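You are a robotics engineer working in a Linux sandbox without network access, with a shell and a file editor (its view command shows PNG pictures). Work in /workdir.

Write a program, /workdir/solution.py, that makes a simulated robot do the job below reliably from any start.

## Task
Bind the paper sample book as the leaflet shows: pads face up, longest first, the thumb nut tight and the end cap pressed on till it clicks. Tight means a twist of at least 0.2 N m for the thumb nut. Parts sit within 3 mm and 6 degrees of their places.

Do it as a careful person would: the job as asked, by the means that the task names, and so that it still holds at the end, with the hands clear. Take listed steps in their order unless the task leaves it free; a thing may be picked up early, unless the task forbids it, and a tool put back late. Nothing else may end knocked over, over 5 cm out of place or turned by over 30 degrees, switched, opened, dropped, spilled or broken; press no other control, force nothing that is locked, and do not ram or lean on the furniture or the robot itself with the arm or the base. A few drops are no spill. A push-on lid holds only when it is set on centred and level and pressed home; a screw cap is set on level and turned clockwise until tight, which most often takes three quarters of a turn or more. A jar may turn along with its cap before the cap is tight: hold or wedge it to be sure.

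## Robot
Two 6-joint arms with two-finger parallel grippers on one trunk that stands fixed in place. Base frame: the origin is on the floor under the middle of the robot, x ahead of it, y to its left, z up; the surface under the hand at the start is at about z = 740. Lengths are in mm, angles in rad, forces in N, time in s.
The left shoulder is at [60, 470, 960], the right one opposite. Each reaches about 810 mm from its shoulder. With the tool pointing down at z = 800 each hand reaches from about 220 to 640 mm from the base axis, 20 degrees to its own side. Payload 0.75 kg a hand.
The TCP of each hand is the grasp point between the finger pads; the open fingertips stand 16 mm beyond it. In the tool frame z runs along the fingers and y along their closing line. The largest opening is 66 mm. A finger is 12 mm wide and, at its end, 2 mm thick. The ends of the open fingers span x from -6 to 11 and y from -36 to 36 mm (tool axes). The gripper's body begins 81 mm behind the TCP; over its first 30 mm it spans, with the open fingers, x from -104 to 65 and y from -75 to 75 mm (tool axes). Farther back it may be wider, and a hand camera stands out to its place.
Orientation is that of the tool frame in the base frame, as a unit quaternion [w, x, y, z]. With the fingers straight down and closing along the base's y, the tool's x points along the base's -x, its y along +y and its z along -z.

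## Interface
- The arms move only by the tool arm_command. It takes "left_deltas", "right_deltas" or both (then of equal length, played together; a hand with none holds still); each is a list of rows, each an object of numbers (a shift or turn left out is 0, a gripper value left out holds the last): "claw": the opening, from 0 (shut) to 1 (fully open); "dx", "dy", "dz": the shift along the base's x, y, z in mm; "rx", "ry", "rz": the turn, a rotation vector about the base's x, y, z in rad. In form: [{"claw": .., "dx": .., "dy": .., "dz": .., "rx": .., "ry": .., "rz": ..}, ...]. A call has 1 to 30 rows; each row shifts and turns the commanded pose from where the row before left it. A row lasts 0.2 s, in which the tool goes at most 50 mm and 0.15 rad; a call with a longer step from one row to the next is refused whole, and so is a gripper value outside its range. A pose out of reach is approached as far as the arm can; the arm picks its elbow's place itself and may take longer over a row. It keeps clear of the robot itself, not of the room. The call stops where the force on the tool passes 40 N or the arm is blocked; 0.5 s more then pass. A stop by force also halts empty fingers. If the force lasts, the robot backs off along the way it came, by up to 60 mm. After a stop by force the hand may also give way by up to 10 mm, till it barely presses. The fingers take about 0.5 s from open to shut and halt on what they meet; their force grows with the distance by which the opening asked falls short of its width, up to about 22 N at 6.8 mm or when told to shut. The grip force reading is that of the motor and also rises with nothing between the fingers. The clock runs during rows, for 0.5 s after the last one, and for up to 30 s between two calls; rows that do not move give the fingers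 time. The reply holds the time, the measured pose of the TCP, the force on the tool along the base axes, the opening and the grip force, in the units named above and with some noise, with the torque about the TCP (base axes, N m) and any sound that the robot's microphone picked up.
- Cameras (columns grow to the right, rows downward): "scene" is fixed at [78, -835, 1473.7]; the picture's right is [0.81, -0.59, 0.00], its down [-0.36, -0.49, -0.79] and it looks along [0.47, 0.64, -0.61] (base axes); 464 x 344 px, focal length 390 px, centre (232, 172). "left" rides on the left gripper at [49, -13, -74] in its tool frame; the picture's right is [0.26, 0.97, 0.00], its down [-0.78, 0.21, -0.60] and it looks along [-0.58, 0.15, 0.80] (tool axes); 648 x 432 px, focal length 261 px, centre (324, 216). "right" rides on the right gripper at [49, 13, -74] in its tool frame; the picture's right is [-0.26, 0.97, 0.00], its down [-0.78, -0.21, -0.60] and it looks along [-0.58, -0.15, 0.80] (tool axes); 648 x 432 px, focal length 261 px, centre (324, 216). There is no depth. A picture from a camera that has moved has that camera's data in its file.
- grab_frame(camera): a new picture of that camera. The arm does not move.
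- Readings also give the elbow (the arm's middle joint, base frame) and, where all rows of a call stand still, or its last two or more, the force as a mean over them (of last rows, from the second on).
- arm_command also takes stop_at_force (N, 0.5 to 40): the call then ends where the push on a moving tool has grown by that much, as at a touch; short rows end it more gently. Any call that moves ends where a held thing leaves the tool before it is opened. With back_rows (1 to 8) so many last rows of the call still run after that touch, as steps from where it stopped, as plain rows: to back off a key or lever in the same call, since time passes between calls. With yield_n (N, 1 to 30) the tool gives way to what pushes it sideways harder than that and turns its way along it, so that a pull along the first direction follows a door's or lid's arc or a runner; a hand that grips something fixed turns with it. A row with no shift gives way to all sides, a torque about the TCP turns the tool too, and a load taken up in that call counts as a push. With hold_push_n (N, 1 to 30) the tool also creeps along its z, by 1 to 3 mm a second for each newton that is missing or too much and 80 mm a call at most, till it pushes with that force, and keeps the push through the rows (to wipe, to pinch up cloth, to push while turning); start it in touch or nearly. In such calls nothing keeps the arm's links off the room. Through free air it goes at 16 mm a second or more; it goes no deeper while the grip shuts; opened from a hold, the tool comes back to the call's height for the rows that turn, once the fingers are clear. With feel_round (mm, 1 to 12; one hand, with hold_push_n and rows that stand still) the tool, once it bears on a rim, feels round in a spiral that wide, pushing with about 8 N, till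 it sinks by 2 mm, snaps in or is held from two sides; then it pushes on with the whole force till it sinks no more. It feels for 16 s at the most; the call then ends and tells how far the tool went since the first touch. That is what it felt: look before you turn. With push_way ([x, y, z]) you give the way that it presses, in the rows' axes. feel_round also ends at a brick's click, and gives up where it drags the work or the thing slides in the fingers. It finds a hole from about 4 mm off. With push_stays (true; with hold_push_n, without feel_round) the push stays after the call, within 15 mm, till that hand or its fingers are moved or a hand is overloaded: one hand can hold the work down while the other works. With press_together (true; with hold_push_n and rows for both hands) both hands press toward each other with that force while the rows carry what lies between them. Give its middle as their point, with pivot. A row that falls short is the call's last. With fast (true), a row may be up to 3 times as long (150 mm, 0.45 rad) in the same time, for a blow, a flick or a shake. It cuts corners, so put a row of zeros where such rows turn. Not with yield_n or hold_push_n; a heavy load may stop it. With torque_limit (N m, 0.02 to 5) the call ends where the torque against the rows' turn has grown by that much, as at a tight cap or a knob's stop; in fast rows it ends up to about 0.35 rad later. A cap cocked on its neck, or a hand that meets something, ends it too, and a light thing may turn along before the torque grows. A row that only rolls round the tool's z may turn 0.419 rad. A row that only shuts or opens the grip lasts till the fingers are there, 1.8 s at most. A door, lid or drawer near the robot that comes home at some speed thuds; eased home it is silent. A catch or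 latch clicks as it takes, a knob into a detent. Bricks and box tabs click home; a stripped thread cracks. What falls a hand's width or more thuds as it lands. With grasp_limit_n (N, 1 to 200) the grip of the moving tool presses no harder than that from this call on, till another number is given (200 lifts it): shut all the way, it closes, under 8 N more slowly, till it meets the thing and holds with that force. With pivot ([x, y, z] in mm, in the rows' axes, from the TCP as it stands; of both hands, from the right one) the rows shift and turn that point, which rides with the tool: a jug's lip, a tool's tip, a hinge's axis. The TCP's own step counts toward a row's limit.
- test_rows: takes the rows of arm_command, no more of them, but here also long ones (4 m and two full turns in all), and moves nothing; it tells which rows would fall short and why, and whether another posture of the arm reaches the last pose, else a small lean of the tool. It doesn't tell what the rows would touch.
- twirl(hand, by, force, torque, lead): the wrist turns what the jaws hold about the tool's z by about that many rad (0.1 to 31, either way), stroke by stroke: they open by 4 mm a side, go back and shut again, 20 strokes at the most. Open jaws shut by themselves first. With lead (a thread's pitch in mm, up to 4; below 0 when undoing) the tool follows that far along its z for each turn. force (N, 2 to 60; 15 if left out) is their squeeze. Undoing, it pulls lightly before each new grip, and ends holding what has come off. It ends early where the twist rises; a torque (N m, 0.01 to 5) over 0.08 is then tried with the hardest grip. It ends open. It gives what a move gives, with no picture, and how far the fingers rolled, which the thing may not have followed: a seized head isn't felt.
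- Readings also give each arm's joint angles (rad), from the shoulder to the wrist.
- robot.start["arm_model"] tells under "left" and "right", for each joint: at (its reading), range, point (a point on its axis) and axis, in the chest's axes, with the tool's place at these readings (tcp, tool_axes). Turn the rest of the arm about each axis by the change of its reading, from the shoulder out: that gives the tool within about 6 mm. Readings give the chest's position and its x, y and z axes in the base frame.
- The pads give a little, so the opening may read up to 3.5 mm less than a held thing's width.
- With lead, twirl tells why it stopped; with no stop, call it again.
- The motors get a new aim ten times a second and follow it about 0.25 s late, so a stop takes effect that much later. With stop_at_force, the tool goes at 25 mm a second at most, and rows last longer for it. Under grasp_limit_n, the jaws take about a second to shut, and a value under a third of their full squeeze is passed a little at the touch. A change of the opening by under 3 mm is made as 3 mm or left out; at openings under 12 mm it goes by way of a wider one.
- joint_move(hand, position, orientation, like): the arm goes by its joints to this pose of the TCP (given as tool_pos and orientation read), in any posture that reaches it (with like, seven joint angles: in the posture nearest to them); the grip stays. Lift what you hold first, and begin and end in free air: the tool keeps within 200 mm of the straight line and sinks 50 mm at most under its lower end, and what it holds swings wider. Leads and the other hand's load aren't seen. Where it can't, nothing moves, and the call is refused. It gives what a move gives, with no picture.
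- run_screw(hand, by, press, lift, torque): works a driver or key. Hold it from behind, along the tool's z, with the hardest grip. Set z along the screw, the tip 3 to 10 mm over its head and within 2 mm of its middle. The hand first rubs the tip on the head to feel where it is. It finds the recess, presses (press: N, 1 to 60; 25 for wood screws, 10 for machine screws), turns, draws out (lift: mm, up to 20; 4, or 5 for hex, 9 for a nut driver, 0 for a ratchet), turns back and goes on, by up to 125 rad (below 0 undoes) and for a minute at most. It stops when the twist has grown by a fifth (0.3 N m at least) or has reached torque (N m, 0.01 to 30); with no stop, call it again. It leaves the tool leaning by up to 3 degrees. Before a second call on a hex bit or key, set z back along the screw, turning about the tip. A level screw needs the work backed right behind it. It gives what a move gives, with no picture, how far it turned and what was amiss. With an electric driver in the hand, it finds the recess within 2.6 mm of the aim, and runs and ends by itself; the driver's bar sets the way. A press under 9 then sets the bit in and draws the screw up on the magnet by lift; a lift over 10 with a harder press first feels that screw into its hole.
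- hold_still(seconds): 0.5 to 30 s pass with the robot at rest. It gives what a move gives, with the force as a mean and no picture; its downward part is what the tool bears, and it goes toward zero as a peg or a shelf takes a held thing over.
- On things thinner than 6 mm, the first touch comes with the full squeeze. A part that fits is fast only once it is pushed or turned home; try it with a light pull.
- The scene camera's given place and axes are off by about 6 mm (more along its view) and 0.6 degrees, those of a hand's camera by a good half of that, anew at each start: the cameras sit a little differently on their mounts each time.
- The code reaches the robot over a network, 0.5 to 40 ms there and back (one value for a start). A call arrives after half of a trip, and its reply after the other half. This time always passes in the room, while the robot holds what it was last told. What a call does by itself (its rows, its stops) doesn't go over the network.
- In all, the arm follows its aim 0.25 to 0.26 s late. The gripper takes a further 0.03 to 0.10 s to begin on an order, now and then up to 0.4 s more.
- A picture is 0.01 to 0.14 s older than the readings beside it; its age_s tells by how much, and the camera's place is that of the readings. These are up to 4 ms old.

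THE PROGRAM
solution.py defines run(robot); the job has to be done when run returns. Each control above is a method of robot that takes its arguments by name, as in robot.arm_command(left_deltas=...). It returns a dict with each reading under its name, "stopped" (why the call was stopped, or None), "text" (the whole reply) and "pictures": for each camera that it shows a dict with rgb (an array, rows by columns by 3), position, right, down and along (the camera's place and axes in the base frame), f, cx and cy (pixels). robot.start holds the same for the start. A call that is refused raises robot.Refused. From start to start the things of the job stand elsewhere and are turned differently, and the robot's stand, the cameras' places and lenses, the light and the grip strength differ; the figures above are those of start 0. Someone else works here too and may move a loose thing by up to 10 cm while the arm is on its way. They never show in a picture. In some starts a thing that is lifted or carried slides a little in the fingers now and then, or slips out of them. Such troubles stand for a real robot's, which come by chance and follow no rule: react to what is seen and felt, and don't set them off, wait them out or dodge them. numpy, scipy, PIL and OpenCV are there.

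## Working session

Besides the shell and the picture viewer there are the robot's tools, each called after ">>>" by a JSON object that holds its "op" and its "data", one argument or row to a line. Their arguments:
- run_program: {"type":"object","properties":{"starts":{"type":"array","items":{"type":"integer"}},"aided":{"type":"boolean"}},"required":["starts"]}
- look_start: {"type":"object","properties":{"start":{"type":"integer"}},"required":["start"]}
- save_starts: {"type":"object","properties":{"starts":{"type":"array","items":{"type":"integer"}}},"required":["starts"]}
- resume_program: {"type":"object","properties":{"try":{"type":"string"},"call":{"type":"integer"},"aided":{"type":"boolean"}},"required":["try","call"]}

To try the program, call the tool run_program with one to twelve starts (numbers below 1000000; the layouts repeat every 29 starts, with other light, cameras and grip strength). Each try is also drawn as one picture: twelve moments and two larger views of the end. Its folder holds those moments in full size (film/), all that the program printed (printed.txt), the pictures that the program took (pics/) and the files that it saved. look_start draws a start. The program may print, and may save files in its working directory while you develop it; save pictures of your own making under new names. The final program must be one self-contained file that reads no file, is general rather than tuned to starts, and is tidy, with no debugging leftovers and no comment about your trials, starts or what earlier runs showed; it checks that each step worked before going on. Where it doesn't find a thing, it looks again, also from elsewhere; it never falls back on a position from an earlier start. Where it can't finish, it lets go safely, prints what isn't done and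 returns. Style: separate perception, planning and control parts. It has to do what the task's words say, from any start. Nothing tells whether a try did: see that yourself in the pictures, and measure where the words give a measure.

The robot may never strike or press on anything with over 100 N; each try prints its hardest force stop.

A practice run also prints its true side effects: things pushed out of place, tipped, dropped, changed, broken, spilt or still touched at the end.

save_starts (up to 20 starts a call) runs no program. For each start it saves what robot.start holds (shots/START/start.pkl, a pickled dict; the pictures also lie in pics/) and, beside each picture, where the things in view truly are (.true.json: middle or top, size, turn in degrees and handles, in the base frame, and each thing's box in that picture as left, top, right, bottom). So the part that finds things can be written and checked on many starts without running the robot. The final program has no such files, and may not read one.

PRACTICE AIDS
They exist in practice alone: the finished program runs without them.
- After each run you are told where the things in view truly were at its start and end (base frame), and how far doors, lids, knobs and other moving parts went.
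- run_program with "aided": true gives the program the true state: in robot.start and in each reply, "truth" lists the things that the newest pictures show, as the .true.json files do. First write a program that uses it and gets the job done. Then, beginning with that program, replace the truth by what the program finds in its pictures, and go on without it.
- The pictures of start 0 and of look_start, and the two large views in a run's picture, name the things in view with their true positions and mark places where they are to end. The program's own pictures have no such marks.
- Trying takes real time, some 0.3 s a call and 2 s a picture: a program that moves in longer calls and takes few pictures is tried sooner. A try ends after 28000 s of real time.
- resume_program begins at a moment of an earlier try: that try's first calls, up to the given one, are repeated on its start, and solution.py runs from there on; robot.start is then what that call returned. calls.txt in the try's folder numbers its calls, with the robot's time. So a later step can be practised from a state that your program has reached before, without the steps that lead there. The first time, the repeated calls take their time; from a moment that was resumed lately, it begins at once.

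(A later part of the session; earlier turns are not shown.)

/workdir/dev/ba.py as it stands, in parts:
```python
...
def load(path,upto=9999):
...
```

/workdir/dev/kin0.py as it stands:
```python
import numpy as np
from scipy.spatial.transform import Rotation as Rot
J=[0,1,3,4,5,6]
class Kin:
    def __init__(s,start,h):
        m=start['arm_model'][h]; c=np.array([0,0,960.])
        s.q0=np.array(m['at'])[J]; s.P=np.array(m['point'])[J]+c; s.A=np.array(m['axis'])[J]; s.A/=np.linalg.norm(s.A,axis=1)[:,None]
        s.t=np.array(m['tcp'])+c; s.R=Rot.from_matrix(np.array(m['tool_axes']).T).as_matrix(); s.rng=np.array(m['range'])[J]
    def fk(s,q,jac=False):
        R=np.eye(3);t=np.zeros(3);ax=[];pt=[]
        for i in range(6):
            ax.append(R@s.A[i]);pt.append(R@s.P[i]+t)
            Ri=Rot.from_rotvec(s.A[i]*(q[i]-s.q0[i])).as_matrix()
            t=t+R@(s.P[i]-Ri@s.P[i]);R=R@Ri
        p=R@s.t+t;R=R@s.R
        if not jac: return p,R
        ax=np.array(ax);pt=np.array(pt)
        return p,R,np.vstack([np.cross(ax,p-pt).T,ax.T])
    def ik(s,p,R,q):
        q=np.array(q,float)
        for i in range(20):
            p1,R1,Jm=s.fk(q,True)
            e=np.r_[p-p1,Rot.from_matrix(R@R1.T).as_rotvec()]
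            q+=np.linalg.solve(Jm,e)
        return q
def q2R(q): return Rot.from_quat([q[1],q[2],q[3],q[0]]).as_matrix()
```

View /workdir/v/m1.png

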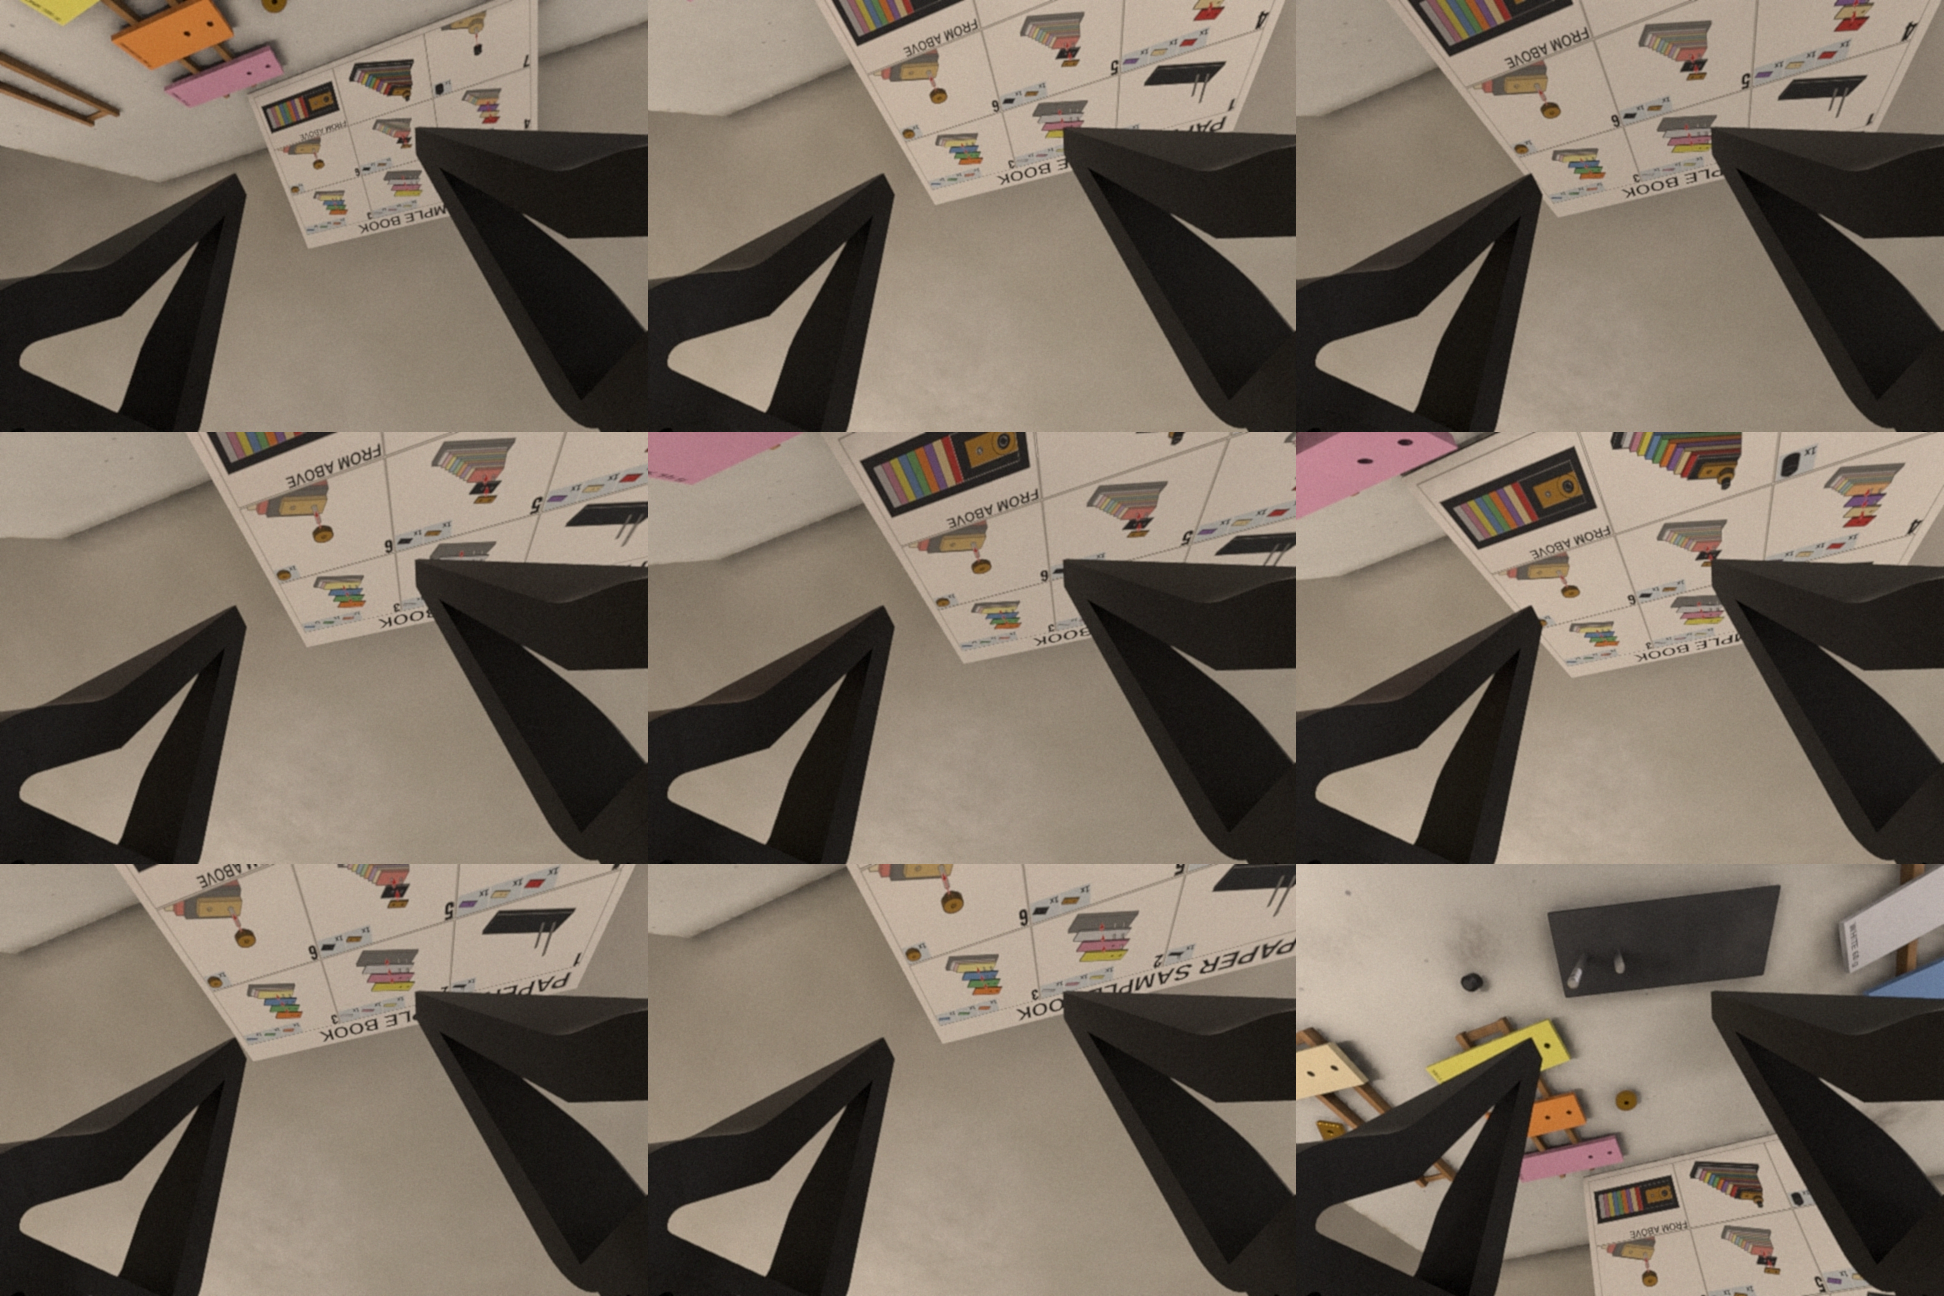

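View /workdir/v/m2.png

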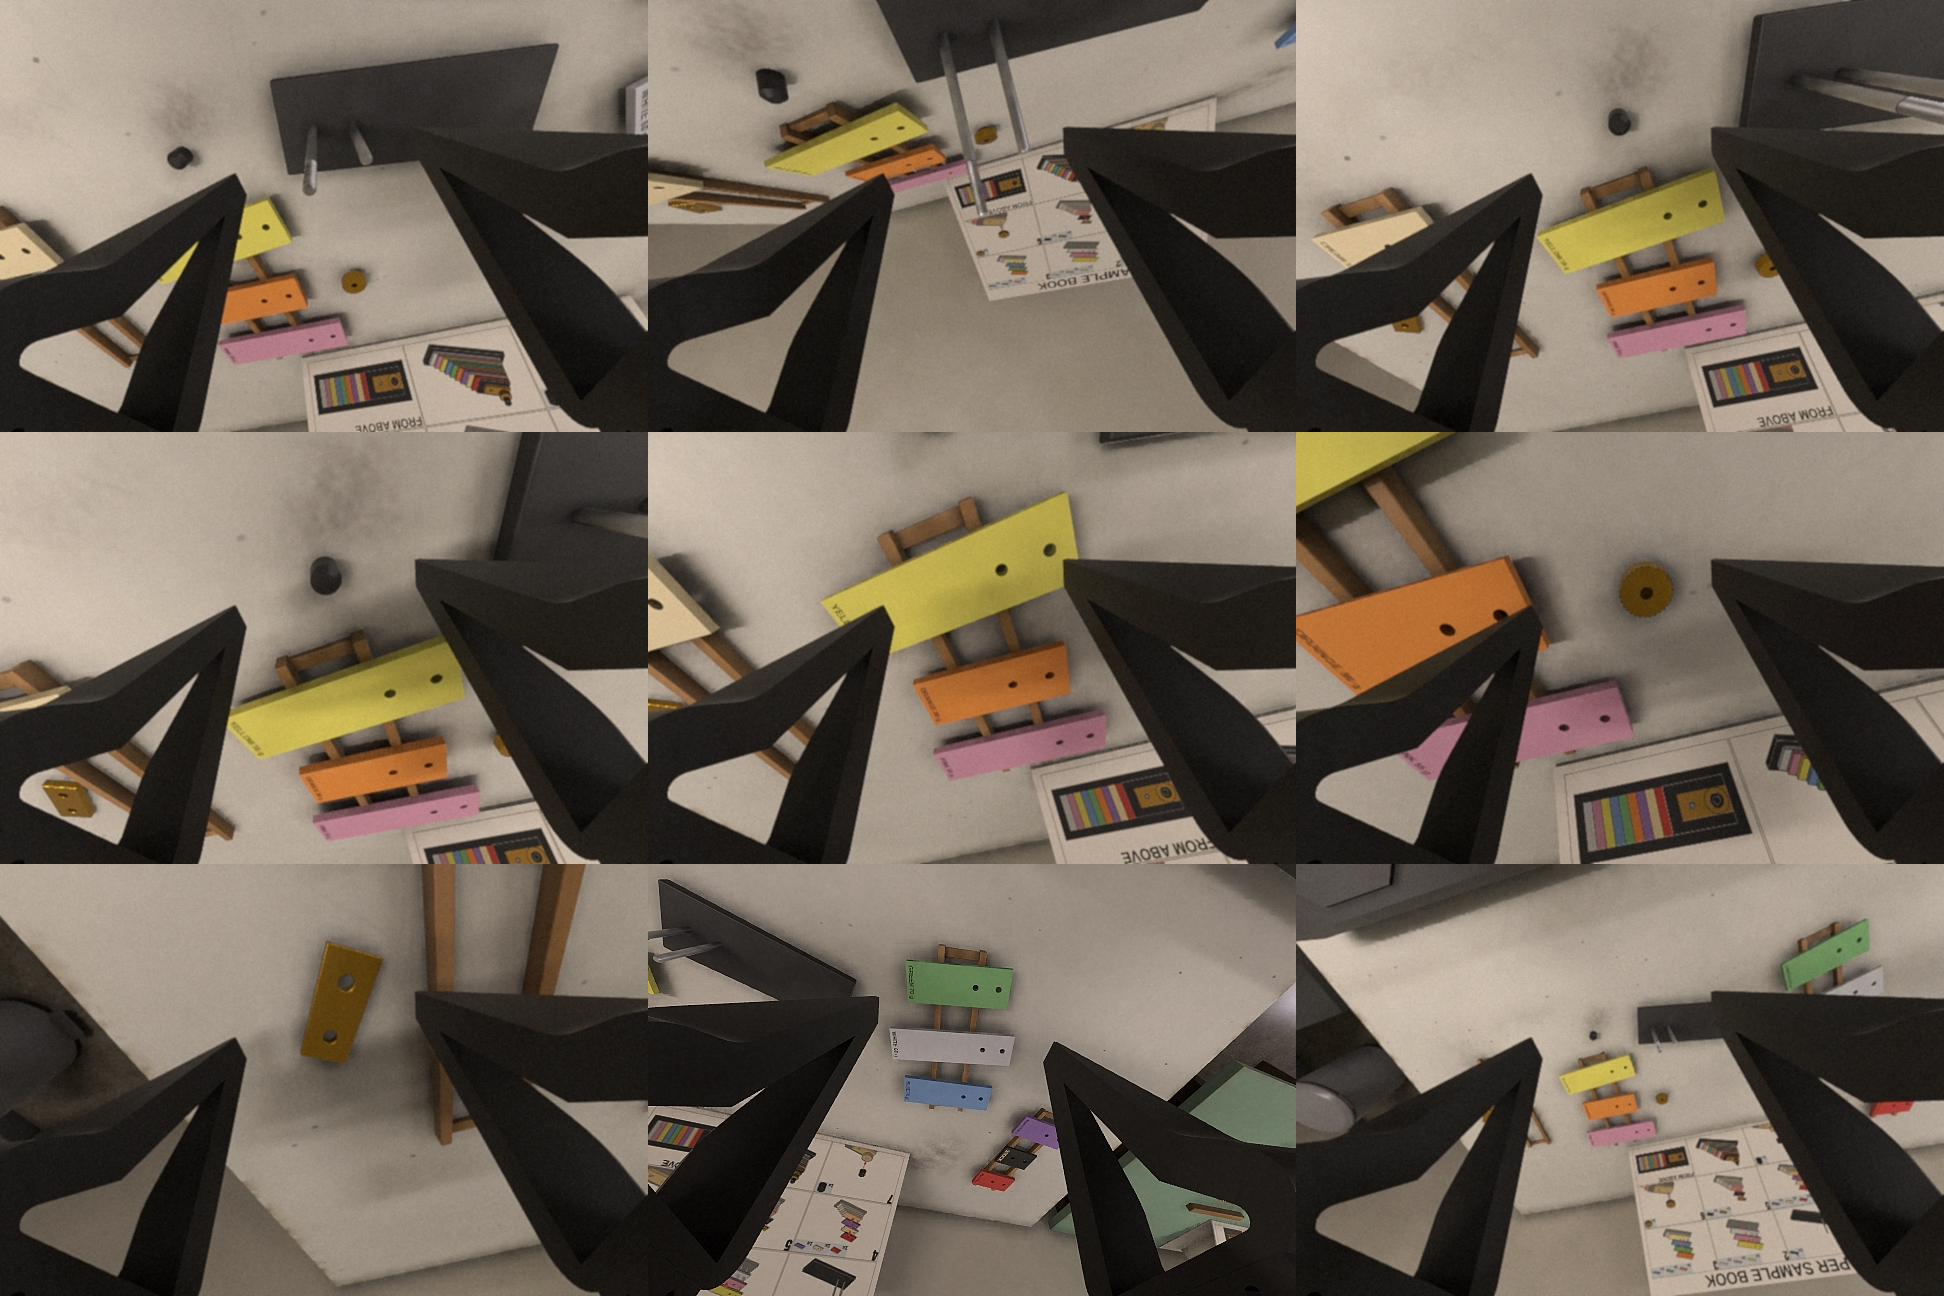

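```bash
cd /workdir/dev && cat a1.py e1.py && cat > a7.py <<'EOF'
import pickle,numpy as np
from kin0 import *
np.set_printoptions(linewidth=220,suppress=True,precision=2)
for run in ('005_start0','006_start0','006_start5'):
    L=pickle.load(open(f'/workdir/runs/{run}/log.pkl','rb'))
    for h in ('left','right'):
        K=Kin(L[0][2],h);E=[];Tq=[];Q=[]
        for n,kw,r,cmd in L[1:]:
            if 'time_s' not in r or (n=='arm_command' and h+'_deltas' not in kw): continue
            if n!='arm_command': continue
            q=np.array(r[h+'_joint angles'])[J]
            qc=K.ik(*cmd[h],q);p,R,Jm=K.fk(q,True)
            W=np.r_[np.array(r[h+'_force'])/1000,r[h+'_ft_torque']]
            E.append(qc-q);Tq.append(Jm.T@W);Q.append(q)
        if len(E)<10: continue
        E=np.array(E);Tq=np.array(Tq);Q=np.array(Q)
        print(run,h,len(E))
        for j in range(6):
            A=np.c_[E[:,j],np.ones(len(E))];c=np.linalg.lstsq(A,Tq[:,j],rcond=None)[0]
            res=Tq[:,j]-A@c
            print('  j',j,'Kp',c.round(3),'res mrad',(np.median(abs(res))/abs(c[0])*1000).round(2),'e pct',np.percentile(E[:,j]*1000,[5,25,50,75,95]),'tau',np.percentile(Tq[:,j],[5,25,50,75,95]))
L=pickle.load(open(f'/workdir/runs/005_start0/log.pkl','rb'))
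print(L[3][2]['text'])
print(L[0][2]['arm_model']['right'])
EOF
OMP_NUM_THREADS=1 python3 a7.py; head -80 ../runs/005_start0/printed.txt
```

```text
import pickle,numpy as np
from kin0 import *
np.set_printoptions(linewidth=200,suppress=True,precision=1)
L=pickle.load(open('/workdir/runs/005_start0/log.pkl','rb'))
h='right';K=Kin(L[0][2],h)
print(K.fk(np.zeros(6)))
pq=None
for i,(n,kw,r,cmd) in enumerate(L):
    if 'time_s' not in r: continue
    q=np.array(r[h+'_joint angles'])[J]; p,R=K.fk(q)
    qc=K.ik(*cmd[h],q); qm=K.ik(np.array(r[h+'_tool_pos']),q2R(r[h+'_orientation']),q)
    if pq is None: pq=q
    print(i,'fkerr',p-r[h+'_tool_pos'],'cmd-q',(qc-q)*1000,'dq',(q-pq)*1000,'q-qm',(q-qm)*1000); pq=q
def run(robot):
    x=X(robot); h='right'; R=pose(0)
    P=np.array([490,-300,830.])
    x.go(h,[450,-300,900],R)
    x.go(h,P,R); x.grab(h)
    x.show(h,x.call('hold_still',seconds=1.0))
    x.show(h,x.call('hold_still',seconds=3.0)); x.grab(h)
    for ax in (2,0,1):
        d=np.zeros(3); d[ax]=1
        for k in [4,8,12,16,20,24,28,29,30,26,22,18,14,10,6,2,-2,-3,-4,0]:
            x.go(h,P+d*k,R)
            if k in(28,30,12,-4,10,0,20): x.grab(h)
    for amp in (12,):
        rows=[]
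        for k in range(12):
            a=amp*(1-k/12)*(-1)**k
            rows+=x.rows(h,P+np.array([a*.6,a*.6,a*1.2]),R)*1
        rows+=x.rows(h,P,R)
        x.show(h,x.call('arm_command',right_deltas=rows)); x.grab(h)
    # stand
    R=pose(-10+90)
    x.go(h,[450,-250,920],R)
    x.settle(h,[433,-172,900],R); x.grab(h)
    x.settle(h,[433,-172,800],R); x.grab(h)
    p=x.cmd[h][0]
    x.go(h,p,R,claw=0); x.grab(h)
    for k in (10,20,30,40): x.go(h,p+[0,0,k],R,extra=3); x.grab('scene')
    x.go(h,p,R,step=5)
    for k in (20,40,60,80,100): x.go(h,p+[-k,0,0],R,step=5,extra=3); x.grab('scene')
    x.go(h,x.cmd[h][0],R,claw=1)
    x.go(h,x.cmd[h][0]+[0,0,150],R); x.grab(h)
    x.save()
005_start0 right 83
  j 0 Kp [-93.83   0.54] res mrad 2.53 e pct [ 1.99  3.1   4.32  8.62 19.35] tau [-1.48 -0.21  0.06  0.2   0.51]
  j 1 Kp [-61.25   0.48] res mrad 29.02 e pct [-23.02 -13.07   1.67  16.55  20.28] tau [-2.72 -1.32  0.82  1.49  3.81]
  j 2 Kp [-297.39   -5.89] res mrad 6.21 e pct [-35.04 -26.99 -19.   -14.58  -0.7 ] tau [-7.22 -3.49  0.13  4.15  4.98]
  j 3 Kp [12.53  0.03] res mrad 8.73 e pct [-21.64  -8.69  -8.65  -4.69  -4.68] tau [-0.49 -0.18 -0.04  0.04  0.18]
  j 4 Kp [11.6  -0.16] res mrad 150.26 e pct [-15.95  -0.53   6.52   9.8   17.14] tau [-3.68 -1.68 -0.27  2.02  2.87]
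  j 5 Kp [ 0.39 -0.02] res mrad 86.65 e pct [-0.3   1.43  6.34 12.43 27.13] tau [-0.09 -0.05 -0.01  0.02  0.06]
006_start0 left 66
  j 0 Kp [0.1  0.18] res mrad 4051.09 e pct [-12.23  -6.34  -2.85   1.53   7.08] tau [-1.44 -0.23  0.17  0.56  1.89]
  j 1 Kp [-0.08  0.95] res mrad 17918.08 e pct [-47.04 -30.34  -4.58   8.75  30.7 ] tau [-2.16 -0.39  0.91  2.53  3.58]
  j 2 Kp [-27.82   1.27] res mrad 184.43 e pct [-3.43  7.09 16.41 28.41 65.15] tau [-6.32 -4.53  0.84  6.16  6.98]
  j 3 Kp [ 0.   -0.02] res mrad 74895.95 e pct [-1142.6     -4.78     0.63     7.81    11.39] tau [-0.42 -0.16 -0.06  0.12  0.52]
  j 4 Kp [-0.09  0.61] res mrad 41330.57 e pct [-50.6  -37.39 -29.69 -18.19 122.91] tau [-5.12 -3.08  0.07  4.13  5.32]
  j 5 Kp [0. 0.] res mrad 56724.9 e pct [ -12.53   -2.28    3.38   12.   1158.34] tau [-0.08 -0.03  0.    0.04  0.08]
006_start0 right 48
  j 0 Kp [-2.65 -0.02] res mrad 124.04 e pct [-12.34  -8.32  -1.58   2.22   6.4 ] tau [-0.88 -0.35  0.03  0.41  0.86]
  j 1 Kp [3.49 0.59] res mrad 238.68 e pct [-28.73 -17.23  10.92  21.96  47.57] tau [-0.8  -0.24  0.41  1.22  2.73]
  j 2 Kp [-23.67  -0.18] res mrad 183.64 e pct [-59.24 -32.22 -12.15  -4.41  34.72] tau [-5.21 -3.84 -0.47  4.49  6.09]
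  j 3 Kp [ 0.   -0.01] res mrad 73267.75 e pct [-1197.8    -12.04    -0.89     6.37    13.88] tau [-0.32 -0.11  0.01  0.1   0.32]
  j 4 Kp [-0.09  0.3 ] res mrad 30119.58 e pct [-30.58 -13.15  -1.5   15.49 119.09] tau [-4.23 -2.67  0.12  2.97  4.39]
  j 5 Kp [ 0. -0.] res mrad 8252.21 e pct [ -14.36   -2.06    3.37    9.51 1194.8 ] tau [-0.11 -0.03  0.    0.04  0.09]
006_start5 left 59
  j 0 Kp [-0.    0.27] res mrad 118884.44 e pct [-35.5  -10.48  -3.99  -0.55   6.6 ] tau [-0.95 -0.29  0.29  0.66  1.41]
  j 1 Kp [-0.08  0.58] res mrad 14449.88 e pct [-38.33 -31.65   1.65   9.55  37.18] tau [-1.43 -0.38  0.27  1.73  2.56]
  j 2 Kp [-4.08  0.16] res mrad 1200.44 e pct [-19.65  -2.28   8.17  19.34  49.65] tau [-5.69 -4.61 -1.14  5.42  6.14]
  j 3 Kp [ 0.   -0.05] res mrad 5276061.96 e pct [-1011.1    -11.69     0.4      7.86    13.45] tau [-0.39 -0.18 -0.05  0.09  0.24]
  j 4 Kp [0.   0.21] res mrad 3490425.18 e pct [-46.34 -32.71 -21.75 -10.09 101.87] tau [-4.68 -3.23 -0.17  3.72  4.74]
  j 5 Kp [-0.  0.] res mrad 128310.08 e pct [ -15.74   -9.15    1.37    8.93 1005.95] tau [-0.08 -0.04  0.    0.04  0.09]
006_start5 right 55
  j 0 Kp [-2.83 -0.05] res mrad 148.05 e pct [-6.04  1.43  8.55 35.07 62.26] tau [-1.25 -0.49 -0.03  0.3   1.02]
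  j 1 Kp [10.4  1. ] res mrad 100.28 e pct [-64.29 -38.66 -17.83   4.51  34.79] tau [-1.1  -0.11  0.95  1.94  2.81]
  j 2 Kp [-27.5    1.06] res mrad 168.58 e pct [-50.17   0.73  15.67  33.48  79.43] tau [-5.87 -4.61  3.27  5.43  6.22]
  j 3 Kp [0.   0.04] res mrad 106086.08 e pct [-7083.44   -14.54    -2.9      8.59    17.33] tau [-0.3  -0.11  0.03  0.19  0.42]
  j 4 Kp [3.18 0.58] res mrad 1109.68 e pct [-302.15  -40.53  -17.43   -6.73   67.42] tau [-5.18 -3.39  1.41  3.91  4.9 ]
  j 5 Kp [ 0.   -0.01] res mrad 30293.17 e pct [ -12.8    -1.62    8.86   18.23 7076.78] tau [-0.1  -0.03  0.    0.03  0.07]
taken
{'at': [0.86062, 0.01361, 0.0, 1.34146, -0.00209, 1.79664, 0.85696], 'range': [[-3.05433, 3.05433], [-1.81514, 1.22173], [0.0, 0.0], [0.03491, 3.10669], [-3.05433, 3.05433], [-1.8326, 2.19911], [-3.05433, 3.05433]], 'point': [[60.0, -470.0, -48.1], [60.0, -470.0, 0.0], [60.0, -470.0, 0.0], [101.5, -421.8, 299.2], [228.9, -273.6, 342.0], [292.5, -199.6, 363.4], [292.0, -200.5, 258.7]], 'axis': [[0.0, 0.0, 1.0], [-0.7583, 0.652, 0.0], [0.0, 0.0, 0.0], [-0.7583, 0.652, 0.0], [0.6368, 0.7407, 0.2141], [-0.758, 0.6523, -0.002], [-0.005, -0.0089, -0.9999]], 'slides': [False, False, False, False, False, False, False], 'tcp': [291.6, -201.3, 163.7], 'tool_axes': [[-1.0, -0.0025, 0.0042], [-0.0025, 1.0, -0.0089], [-0.0042, -0.0089, -1.0]]}
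1 right [ 450. -300.  900.] err [-3.8 -2.1  5. ] [ 0.2 -0.1 -0.2] F [0.5, 0.2, 4.8] w 66.0 0.0 None 2.2
2 right [ 490. -300.  830.] err [-6.8 -3.3  1.6] [ 0.   0.6 -0.2] F [-13.6, -4.1, 2.9] w 66.0 0.1 None 3.3
4 right [ 490. -300.  830.] err [-5.9 -3.5  1.1] [ 0.   0.5 -0.3] F [-11.7, -3.8, 3.5] w 66.0 0.0 None 4.9
5 right [ 490. -300.  830.] err [-5.5 -3.4  1.3] [ 0.   0.3 -0.3] F [-9.3, -3.2, 3.3] w 66.0 0.1 None 8.4
7 right [ 490. -300.  834.] err [-5.6 -3.5 -2.7] [ 0.   0.5 -0.3] F [-10.7, -3.6, -0.6] w 66.0 0.0 None 9.2
8 right [ 490. -300.  838.] err [-6.7 -3.6 -6.2] [-0.1  0.9 -0.3] F [-9.2, -3.2, -2.5] w 66.0 0.0 None 9.9
9 right [ 490. -300.  842.] err [-7.1 -3.7 -8.9] [-0.3  1.3 -0.3] F [-6.6, -2.5, -5.0] w 66.0 0.2 None 10.6
11 right [ 490. -300.  846.] err [ -7.3  -4.  -11.6] [-0.5  1.6 -0.3] F [-4.2, -0.8, -6.2] w 66.0 0.1 None 11.4
12 right [ 490. -300.  850.] err [ -8.4  -4.6 -15.3] [-0.5  1.9 -0.3] F [-0.4, 0.2, -7.7] w 66.0 0.1 None 12.1
14 right [ 490. -300.  854.] err [ -8.1  -4.3 -15.7] [-0.6  2.1 -0.2] F [-0.9, -0.3, -8.2] w 66.0 0.0 None 12.9
15 right [ 490. -300.  858.] err [ -8.6  -4.2 -15.8] [-0.6  2.1 -0.2] F [-0.8, -0.5, -8.4] w 66.0 0.1 None 13.6
17 right [ 490. -300.  859.] err [ -8.   -4.1 -15.6] [-0.6  1.9 -0.3] F [-1.5, -0.1, -9.0] w 66.0 0.0 None 14.4
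18 right [ 490. -300.  860.] err [ -8.1  -4.2 -15.4] [-0.5  1.9 -0.3] F [1.7, -0.3, -8.7] w 66.0 0.0 None 15.1
20 right [ 490. -300.  856.] err [ -7.6  -4.  -11.1] [-0.5  1.8 -0.2] F [5.5, 2.5, -3.5] w 66.0 0.1 None 15.9
21 right [ 490. -300.  852.] err [-5.6 -3.2 -7.2] [-0.2  1.3 -0.3] F [9.5, 3.4, -0.9] w 66.0 0.1 None 16.6
22 right [ 490. -300.  848.] err [-4.  -2.7 -3.5] [-0.1  0.8 -0.3] F [10.1, 4.0, 1.0] w 66.0 0.1 None 17.3
23 right [ 490. -300.  844.] err [-3.6 -2.5 -0.2] [ 0.   0.5 -0.3] F [7.2, 4.0, 2.2] w 66.0 0.0 None 18.1
24 right [ 490. -300.  840.] err [-2.9 -2.4  2.5] [ 0.2  0.2 -0.2] F [5.5, 2.5, 4.1] w 66.0 0.2 None 18.8
26 right [ 490. -300.  836.] err [-1.7 -1.8  5.3] [ 0.3 -0.2 -0.3] F [3.1, 1.4, 4.4] w 66.0 0.0 None 19.6
27 right [ 490. -300.  832.] err [-1.9 -1.9  5.5] [ 0.3 -0.2 -0.3] F [2.8, 1.8, 5.4] w 66.0 0.0 None 20.3
28 right [ 490. -300.  828.] err [-2.  -2.1  4.8] [ 0.3 -0.2 -0.3] F [2.8, 1.6, 4.8] w 66.0 0.0 None 21.0
29 right [ 490. -300.  827.] err [-2.3 -2.3  4.6] [ 0.3 -0.2 -0.3] F [3.4, 0.9, 5.5] w 66.0 0.0 None 21.7
30 right [ 490. -300.  826.] err [-2.9 -2.6  3.3] [ 0.2  0.1 -0.3] F [-2.0, -0.7, 4.5] w 66.0 0.1 None 22.5
32 right [ 490. -300.  830.] err [-3.  -2.6 -0.9] [ 0.2  0.1 -0.3] F [-1.7, -0.4, 0.4] w 66.0 0.2 None 23.2
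34 right [ 494. -300.  830.] err [-5.6 -1.9  1.3] [ 0.2  0.1 -0.3] F [-14.0, -5.1, 1.1] w 66.0 0.0 None 24.0
35 right [ 498. -300.  830.] err [-5.8 -2.3  0.9] [ 0.2  0.1 -0.3] F [-14.2, -4.9, 0.5] w 66.0 0.0 None 24.7
36 right [ 502. -300.  830.] err [-5.6 -2.4  1. ] [ 0.2  0.1 -0.3] F [-14.3, -5.3, 1.1] w 66.0 0.1 None 25.5
38 right [ 506. -300.  830.] err [-5.2 -2.4  1.4] [ 0.2  0.1 -0.3] F [-14.7, -5.2, 1.1] w 66.0 0.0 None 26.2
39 right [ 510. -300.  830.] err [-5.3 -2.7  1.2] [ 0.2  0.2 -0.3] F [-15.2, -6.2, 0.5] w 66.0 0.0 None 27.0
41 right [ 514. -300.  830.] err [-5.4 -2.3  1.5] [ 0.2  0.2 -0.3] F [-15.5, -5.4, 0.9] w 66.0 0.2 None 27.7
42 right [ 518. -300.  830.] err [-4.8 -2.2  1.3] [ 0.2  0.1 -0.3] F [-15.5, -5.5, 1.8] w 66.0 0.0 None 28.4
44 right [ 519. -300.  830.] err [-5.5 -2.2  1.4] [ 0.2  0.1 -0.3] F [-14.8, -5.0, 0.4] w 66.0 0.1 None 29.2
45 right [ 520. -300.  830.] err [-5.4 -1.7  0.8] [ 0.2  0.2 -0.2] F [-15.1, -3.8, 1.3] w 66.0 0.1 None 30.0
47 right [ 516. -300.  830.] err [-3.1 -2.5 -0.8] [ 0.1  0.5 -0.3] F [6.5, 3.1, 3.0] w 66.0 0.0 None 30.7
48 right [ 512. -300.  830.] err [-4.3 -3.5 -5.9] [-0.1  1.  -0.2] F [10.8, 3.2, -0.1] w 66.0 0.0 None 31.4
49 right [ 508. -300.  830.] err [ -5.8  -4.9 -12.1] [-0.3  1.6 -0.2] F [16.2, 6.2, -4.0] w 66.0 0.1 None 32.2
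50 right [ 504. -300.  830.] err [ -6.2  -5.1 -13.8] [-0.2  1.7 -0.1] F [17.2, 5.1, -4.6] w 66.0 0.0 None 32.9
51 right [ 500. -300.  830.] err [ -6.1  -4.8 -14.3] [-0.2  1.7  0. ] F [17.3, 5.5, -4.9] w 66.0 0.0 None 33.6
53 right [ 496. -300.  830.] err [ -6.7  -5.2 -12.8] [-0.2  1.7  0. ] F [15.8, 6.2, -3.6] w 66.0 0.0 None 34.4
54 right [ 492. -300.  830.] err [ -6.1  -4.7 -13.3] [-0.2  1.7  0. ] F [17.1, 5.2, -5.0] w 66.0 0.1 None 35.1
55 right [ 488. -300.  830.] err [ -5.5  -5.  -13.1] [-0.2  1.7  0. ] F [16.2, 5.7, -4.0] w 66.0 0.1 None 35.9
56 right [ 487. -300.  830.] err [ -6.3  -4.6 -13.4] [-0.2  1.7  0. ] F [16.0, 5.9, -3.3] w 66.0 0.0 None 36.6
57 right [ 486. -300.  830.] err [ -6.2  -4.6 -12. ] [-0.2  1.6  0. ] F [16.1, 4.9, -4.3] w 66.0 0.1 None 37.3
59 right [ 490. -300.  830.] err [ -9.7  -4.1 -11.4] [-0.2  1.5  0. ] F [-4.1, -1.7, -6.3] w 66.0 0.1 None 38.1
61 right [ 490. -296.  830.] err [-7.1 -5.4 -8.5] [0.  1.1 0. ] F [-6.5, -3.1, -3.8] w 66.0 0.1 None 38.8
62 right [ 490. -292.  830.] err [-6.8 -4.8 -6.9] [0.1 0.9 0. ] F [-7.6, -3.6, -3.5] w 66.0 0.0 None 39.6
63 right [ 490. -288.  830.] err [-5.8 -4.6 -4.4] [0.2 0.6 0. ] F [-8.9, -5.0, -1.7] w 66.0 0.0 None 40.3
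65 right [ 490. -284.  830.] err [-5.5 -5.1 -3.1] [0.3 0.5 0. ] F [-11.3, -5.5, -1.8] w 66.0 0.0 None 41.1
66 right [ 490. -280.  830.] err [-5.8 -4.9 -1.8] [0.3 0.2 0. ] F [-11.0, -5.3, -0.7] w 66.0 0.1 None 41.8
68 right [ 490. -276.  830.] err [-4.6 -5.3  0.5] [ 0.5  0.  -0.1] F [-13.9, -6.6, 0.8] w 66.0 0.1 None 42.6
69 right [ 490. -272.  830.] err [-5.1 -4.7  0.2] [ 0.5  0.  -0.1] F [-13.8, -7.1, 0.8] w 66.0 0.0 None 43.3
71 right [ 490. -271.  830.] err [-4.9 -4.8  0.4] [ 0.5  0.  -0.1] F [-12.6, -6.7, 1.0] w 66.0 0.0 None 44.1
72 right [ 490. -270.  830.] err [-4.5 -5.5  0.7] [ 0.5  0.  -0.1] F [-14.7, -7.2, 1.1] w 66.0 0.0 None 44.8
74 right [ 490. -274.  830.] err [-4.5 -1.5  0.7] [ 0.5  0.  -0.1] F [-1.7, -0.2, 3.9] w 66.0 0.0 None 45.6
75 right [ 490. -278.  830.] err [-3.7 -1.4  0. ] [ 0.5  0.1 -0.2] F [4.6, 3.2, 3.7] w 66.0 0.1 None 46.3
76 right [ 490. -282.  830.] err [-3.8 -1.2 -1.7] [ 0.3  0.3 -0.2] F [7.0, 3.6, 1.9] w 66.0 0.1 None 47.0
77 right [ 490. -286.  830.] err [-4.3 -1.8 -3.2] [ 0.2  0.6 -0.2] F [8.6, 4.2, 2.6] w 66.0 0.0 None 47.8
78 right [ 490. -290.  830.] err [-4.3 -1.8 -4.5] [ 0.1  0.8 -0.2] F [9.1, 5.0, 0.7] w 66.0 0.0 None 48.5
80 right [ 490. -294.  830.] err [-3.9 -1.3 -5.6] [ 0.1  0.8 -0.2] F [10.2, 5.4, 0.0] w 66.0 0.1 None 49.3
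81 right [ 490. -298.  830.] err [-5.1 -2.6 -8.6] [ 0.   1.1 -0.2] F [11.5, 5.6, -1.0] w 66.0 0.2 None 50.0
82 right [ 490. -302.  830.] err [ -6.3  -2.5 -10.3] [-0.1  1.4 -0.2] F [14.4, 5.8, -3.5] w 66.0 0.1 None 50.7
83 right [ 490. -303.  830.] err [ -6.1  -2.9 -10.7] [-0.1  1.4 -0.1] F [13.7, 6.6, -3.6] w 66.0 0.1 None 51.5
84 right [ 490. -304.  830.] err [ -6.9  -3.  -11.3] [-0.2  1.6 -0.1] F [14.5, 6.7, -4.0] w 66.0 0.0 None 52.2
86 right [ 490. -300.  830.] err [ -7.2  -5.9 -11.1] [-0.2  1.6  0. ] F [6.2, 0.8, -4.6] w 66.0 0.2 None 52.9
88 right [ 490. -300.  830.] err [ -7.6  -4.  -11.6] [-0.1  1.3 -0.1] F [6.6, 2.3, -4.7] w 66.0 0.1 None 56.1
90 right [ 450. -250.  920.] err [ -4.1  -5.1 -15.4] [-0.7  3.2 -0.7] F [0.2, -1.3, -8.3] w 66.0 0.1 None 58.9
91 right [ 433. -172.  900.] err [-4.8 -4.6 -0.7] [-0.   1.6 -0.1] F [-11.7, -9.0, -0.3] w 66.0 0.1 None 60.0
92 right [ 437.8 -167.4  900.7] err [-5.  -4.8 -0.6] [-0.1  1.9 -0.3] F [-12.1, -9.5, 0.6] w 66.0 0.1 None 60.7
93 right [ 438.  -167.2  900.6] err [-3.9 -3.8 -0.9] [ 0.1  1.7 -0.4] F [-7.8, -7.2, 1.2] w 66.0 0.1 None 61.5
95 right [ 433. -172.  800.] err [-1.7 -3.6  6. ] [ 0.3  0.9 -0.1] F [2.1, 1.7, 4.0] w 66.0 0.0 None 62.6
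96 right [ 434.7 -168.4  794. ] err [-2.8 -6.   3.1] [ 0.3  1.3 -0.1] F [-3.0, -2.8, 4.2] w 66.0 0.1 None 63.4
97 right [ 435.8 -166.   796.9] err [-2.9 -6.9  0.4] [ 0.5  1.4 -0.1] F [-11.9, -10.6, 1.2] w 66.0 0.1 None 64.1
99 right [ 435.8 -166.   796.9] err [-2.5 -6.8  0.8] [ 0.1  0.7 -0.1] F [-11.8, -9.9, 1.8] w 6.3 21.8 None 64.9
101 right [ 435.8 -166.   806.9] err [-5.3 -6.6 -8. ] [-0.1  1.7 -0.1] F [-10.4, -7.9, -5.9] w 6.1 21.6 None 66.2
103 right [ 435.8 -166.   816.9] err [ -8.   -7.5 -16.3] [-0.7  2.7  0.1] F [-4.8, -3.5, -10.7] w 5.8 21.7 None 67.6
105 right [ 435.8 -166.   826.9] err [-10.   -8.7 -24.3] [-1.3  3.4  0.1] F [0.1, 1.1, -15.0] w 5.8 21.6 None 68.9
107 right [ 435.8 -166.   836.9] err [-10.4  -8.9 -29. ] [-1.7  3.8  0.1] F [2.5, 3.1, -17.5] w 5.8 22.4 None 70.3
109 right [ 435.8 -166.   796.9] err [-4.  -8.9  3.1] [-0.4  1.7 -0.1] F [-2.1, -3.5, 9.6] w 5.8 22.1 None 72.5
110 right [ 415.8 -166.   796.9] err [ 6.9 -7.7  0.8] [ 0.5  0.3 -0.4] F [20.6, 10.0, 1.4] w 6.1 22.0 None 74.4
112 right [ 395.8 -166.   796.9] err [ 4.5 -4.7  0.6] [ 0.7  0.4 -0.2] F [18.9, 12.2, 1.4] w 6.5 21.8 None 76.3
```

```bash
cd /workdir/dev && cat > a8.py <<'EOF'
import pickle,numpy as np
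from kin0 import *
np.set_printoptions(linewidth=220,suppress=True,precision=3)
for s in (0,5,11):
  st=pickle.load(open(f'/workdir/shots/{s}/start.pkl','rb'))
  print(s,{k:v for k,v in st.items() if k not in('pictures','arm_model','text')})
  for h in ('left','right'):
    K=Kin(st,h);p,R,Jm=K.fk(np.zeros(6),True)
    print(h,p,R.ravel(),'\n',Jm)
    P=K.P;print(np.linalg.norm(P[2]-P[1]),np.linalg.norm(P[4]-P[2]),np.linalg.norm(K.t-P[4]),P[1])
print({k:v for k,v in st['pictures']['left'].items() if k!='rgb'})
EOF
python3 a8.py
```

```text
0 {'stopped': None, 'time_s': 0.0, 'left_tool_pos': [338.9, 102.5, 1004.1], 'left_orientation': [-0.004, 0.001, 1.0, 0.006], 'left_force': [0.2, 0.4, 0.2], 'left_ft_torque': [0.02, -0.02, -0.01], 'left_grip_width': 66.0, 'left_grasp_force': 0.1, 'left_joint angles': [0.922, 0.374, 0.0, 1.244, 0.0, 1.539, 0.92], 'left_elbow': [159.2, 338.7, 1218.0], 'right_tool_pos': [291.8, -201.1, 1123.6], 'right_orientation': [-0.002, -0.002, 1.0, -0.004], 'right_force': [-0.1, -0.2, -0.3], 'right_ft_torque': [-0.09, -0.01, -0.01], 'right_grip_width': 66.0, 'right_grasp_force': 0.2, 'right_joint angles': [0.86, 0.014, 0.0, 1.342, -0.002, 1.796, 0.857], 'right_elbow': [102.1, -421.9, 1258.9], 'chest position': [0.2, 0.2, 960.0], 'chest axes': [[1.0, 0.0004, 0.0], [-0.0004, 1.0, 0.0], [0.0, 0.0, 1.0]]}
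left [ 119.604  469.957 1759.782] [ 1.     0.001 -0.001 -0.001  1.     0.     0.001 -0.     1.   ] 
 [[ -0.043 799.781 499.819  -0.029 199.723  -0.04 ]
 [-59.604  -0.068  -0.043  -0.002  -0.017   0.055]
 [ -0.    -59.604  -0.061   0.     -0.047   0.   ]
 [  0.      0.      0.     -0.      0.     -0.   ]
 [  0.      1.      1.      0.      1.     -0.   ]
 [ -1.      0.      0.     -1.     -0.     -1.   ]]
305.8152710379258 300.0961345968988 199.722532529507 [ 60. 470. 960.]
right [ 119.398 -469.955 1759.706] [ 1.    -0.001 -0.001  0.001  1.    -0.     0.001  0.     1.   ] 
 [[ -0.045 799.706 499.668  -0.053 199.709  -0.045]
 [ 59.398   0.008   0.005  -0.14    0.011  -0.075]
 [  0.    -59.398   0.128   0.      0.136  -0.   ]
 [  0.     -0.     -0.     -0.     -0.     -0.   ]
 [  0.      1.      1.      0.      1.     -0.   ]
 [  1.      0.     -0.      1.     -0.      1.   ]]
305.88581202795274 299.95913054948005 199.70926368098205 [  60. -470.  960.]
5 {'stopped': None, 'time_s': 0.0, 'left_tool_pos': [340.7, 96.5, 1004.5], 'left_orientation': [-0.004, 0.0, 1.0, 0.005], 'left_force': [0.9, -0.9, -0.3], 'left_ft_torque': [0.04, -0.05, -0.03], 'left_grip_width': 66.0, 'left_grasp_force': 0.0, 'left_joint angles': [0.925, 0.394, 0.0, 1.21, 0.002, 1.552, 0.925], 'left_elbow': [162.0, 334.0, 1214.1], 'right_tool_pos': [267.2, -114.0, 1085.0], 'right_orientation': [-0.001, 0.0, 1.0, -0.003], 'right_force': [-1.0, -2.2, -0.8], 'right_ft_torque': [0.04, -0.01, 0.01], 'right_grip_width': 66.0, 'right_grasp_force': 0.1, 'right_joint angles': [1.045, 0.194, 0.0, 1.237, -0.002, 1.717, 1.044], 'right_elbow': [118.0, -370.0, 1242.9], 'chest position': [0.1, -0.1, 960.0], 'chest axes': [[1.0, 0.0, 0.0], [0.0, 1.0, 0.0], [0.0, 0.0, 1.0]]}
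left [ 119.531  470.031 1759.689] [ 1.     0.001 -0.001 -0.001  1.    -0.     0.001  0.     1.   ] 
 [[  0.031 799.689 499.689   0.054 199.719   0.012]
 [-59.531   0.052   0.032   0.013   0.033   0.003]
 [  0.    -59.531   0.04   -0.      0.038  -0.   ]
 [  0.     -0.     -0.     -0.     -0.     -0.   ]
 [  0.      1.      1.     -0.      1.      0.   ]
 [ -1.      0.     -0.     -1.      0.     -1.   ]]
305.8571071595361 299.970348534651 199.71915281214274 [ 60. 470. 960.]
right [ 119.411 -469.982 1759.724] [ 1.    -0.001 -0.001  0.001  1.    -0.     0.001  0.     1.   ] 
 [[ -0.018 799.724 499.687   0.012 199.706  -0.003]
 [ 59.411  -0.048  -0.03   -0.101  -0.026  -0.109]
 [  0.    -59.411   0.138  -0.      0.137  -0.   ]
 [  0.      0.      0.     -0.      0.     -0.   ]
 [  0.      1.      1.     -0.      1.     -0.   ]
 [  1.      0.      0.      1.      0.      1.   ]]
305.8889504378999 299.98148276185316 199.7058587022424 [  60. -470.  960.]
11 {'stopped': None, 'time_s': 0.0, 'left_tool_pos': [336.0, 112.3, 1004.9], 'left_orientation': [-0.003, 0.002, 1.0, 0.004], 'left_force': [-0.4, -0.5, -0.1], 'left_ft_torque': [-0.02, -0.01, -0.01], 'left_grip_width': 66.1, 'left_grasp_force': 0.0, 'left_joint angles': [0.913, 0.335, 0.0, 1.3, 0.0, 1.518, 0.909], 'left_elbow': [155.0, 347.9, 1223.9], 'right_tool_pos': [356.7, -218.4, 1052.0], 'right_orientation': [-0.004, -0.001, 1.0, -0.004], 'right_force': [-0.3, 0.9, 1.0], 'right_ft_torque': [0.05, 0.05, 0.03], 'right_grip_width': 66.1, 'right_grasp_force': 0.1, 'right_joint angles': [0.703, 0.106, 0.0, 1.464, 0.0, 1.581, 0.702], 'right_elbow': [129.9, -411.1, 1252.1], 'chest position': [-0.1, 0.0, 960.0], 'chest axes': [[1.0, 0.0, 0.0], [0.0, 1.0, 0.0], [0.0, 0.0, 1.0]]}
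left [ 119.301  469.939 1759.818] [ 1.     0.001 -0.001 -0.001  1.     0.     0.001 -0.     1.   ] 
 [[ -0.061 799.818 499.853  -0.029 199.815  -0.002]
 [-59.301  -0.036  -0.023   0.224  -0.026   0.17 ]
 [ -0.    -59.301   0.26   -0.      0.154  -0.   ]
 [  0.      0.      0.      0.      0.      0.   ]
 [  0.      1.      1.     -0.      1.     -0.   ]
 [ -1.      0.      0.     -1.     -0.     -1.   ]]
305.82174546621104 300.03801425819364 199.8146641265351 [ 60. 470. 960.]
right [ 119.499 -470.006 1759.698] [ 1.    -0.001 -0.001  0.001  1.    -0.     0.001  0.     1.   ] 
 [[  0.006 799.698 499.688   0.04  199.712   0.016]
 [ 59.499  -0.042  -0.026  -0.129  -0.024  -0.117]
 [ -0.    -59.499   0.086  -0.      0.08   -0.   ]
 [  0.      0.      0.      0.      0.      0.   ]
 [  0.      1.      1.     -0.      1.     -0.   ]
 [  1.      0.      0.      1.     -0.      1.   ]]
305.87008680157015 299.9757490198166 199.71204270148561 [  60. -470.  960.]
{'position': array([ 288. ,   99.7, 1079.2]), 'right': array([-0.255,  0.967,  0.012]), 'down': array([0.781, 0.198, 0.593]), 'along': array([ 0.571,  0.16 , -0.805]), 'f': 260.9, 'cx': 324.0, 'cy': 216.0, 'age_s': 0.018}
```

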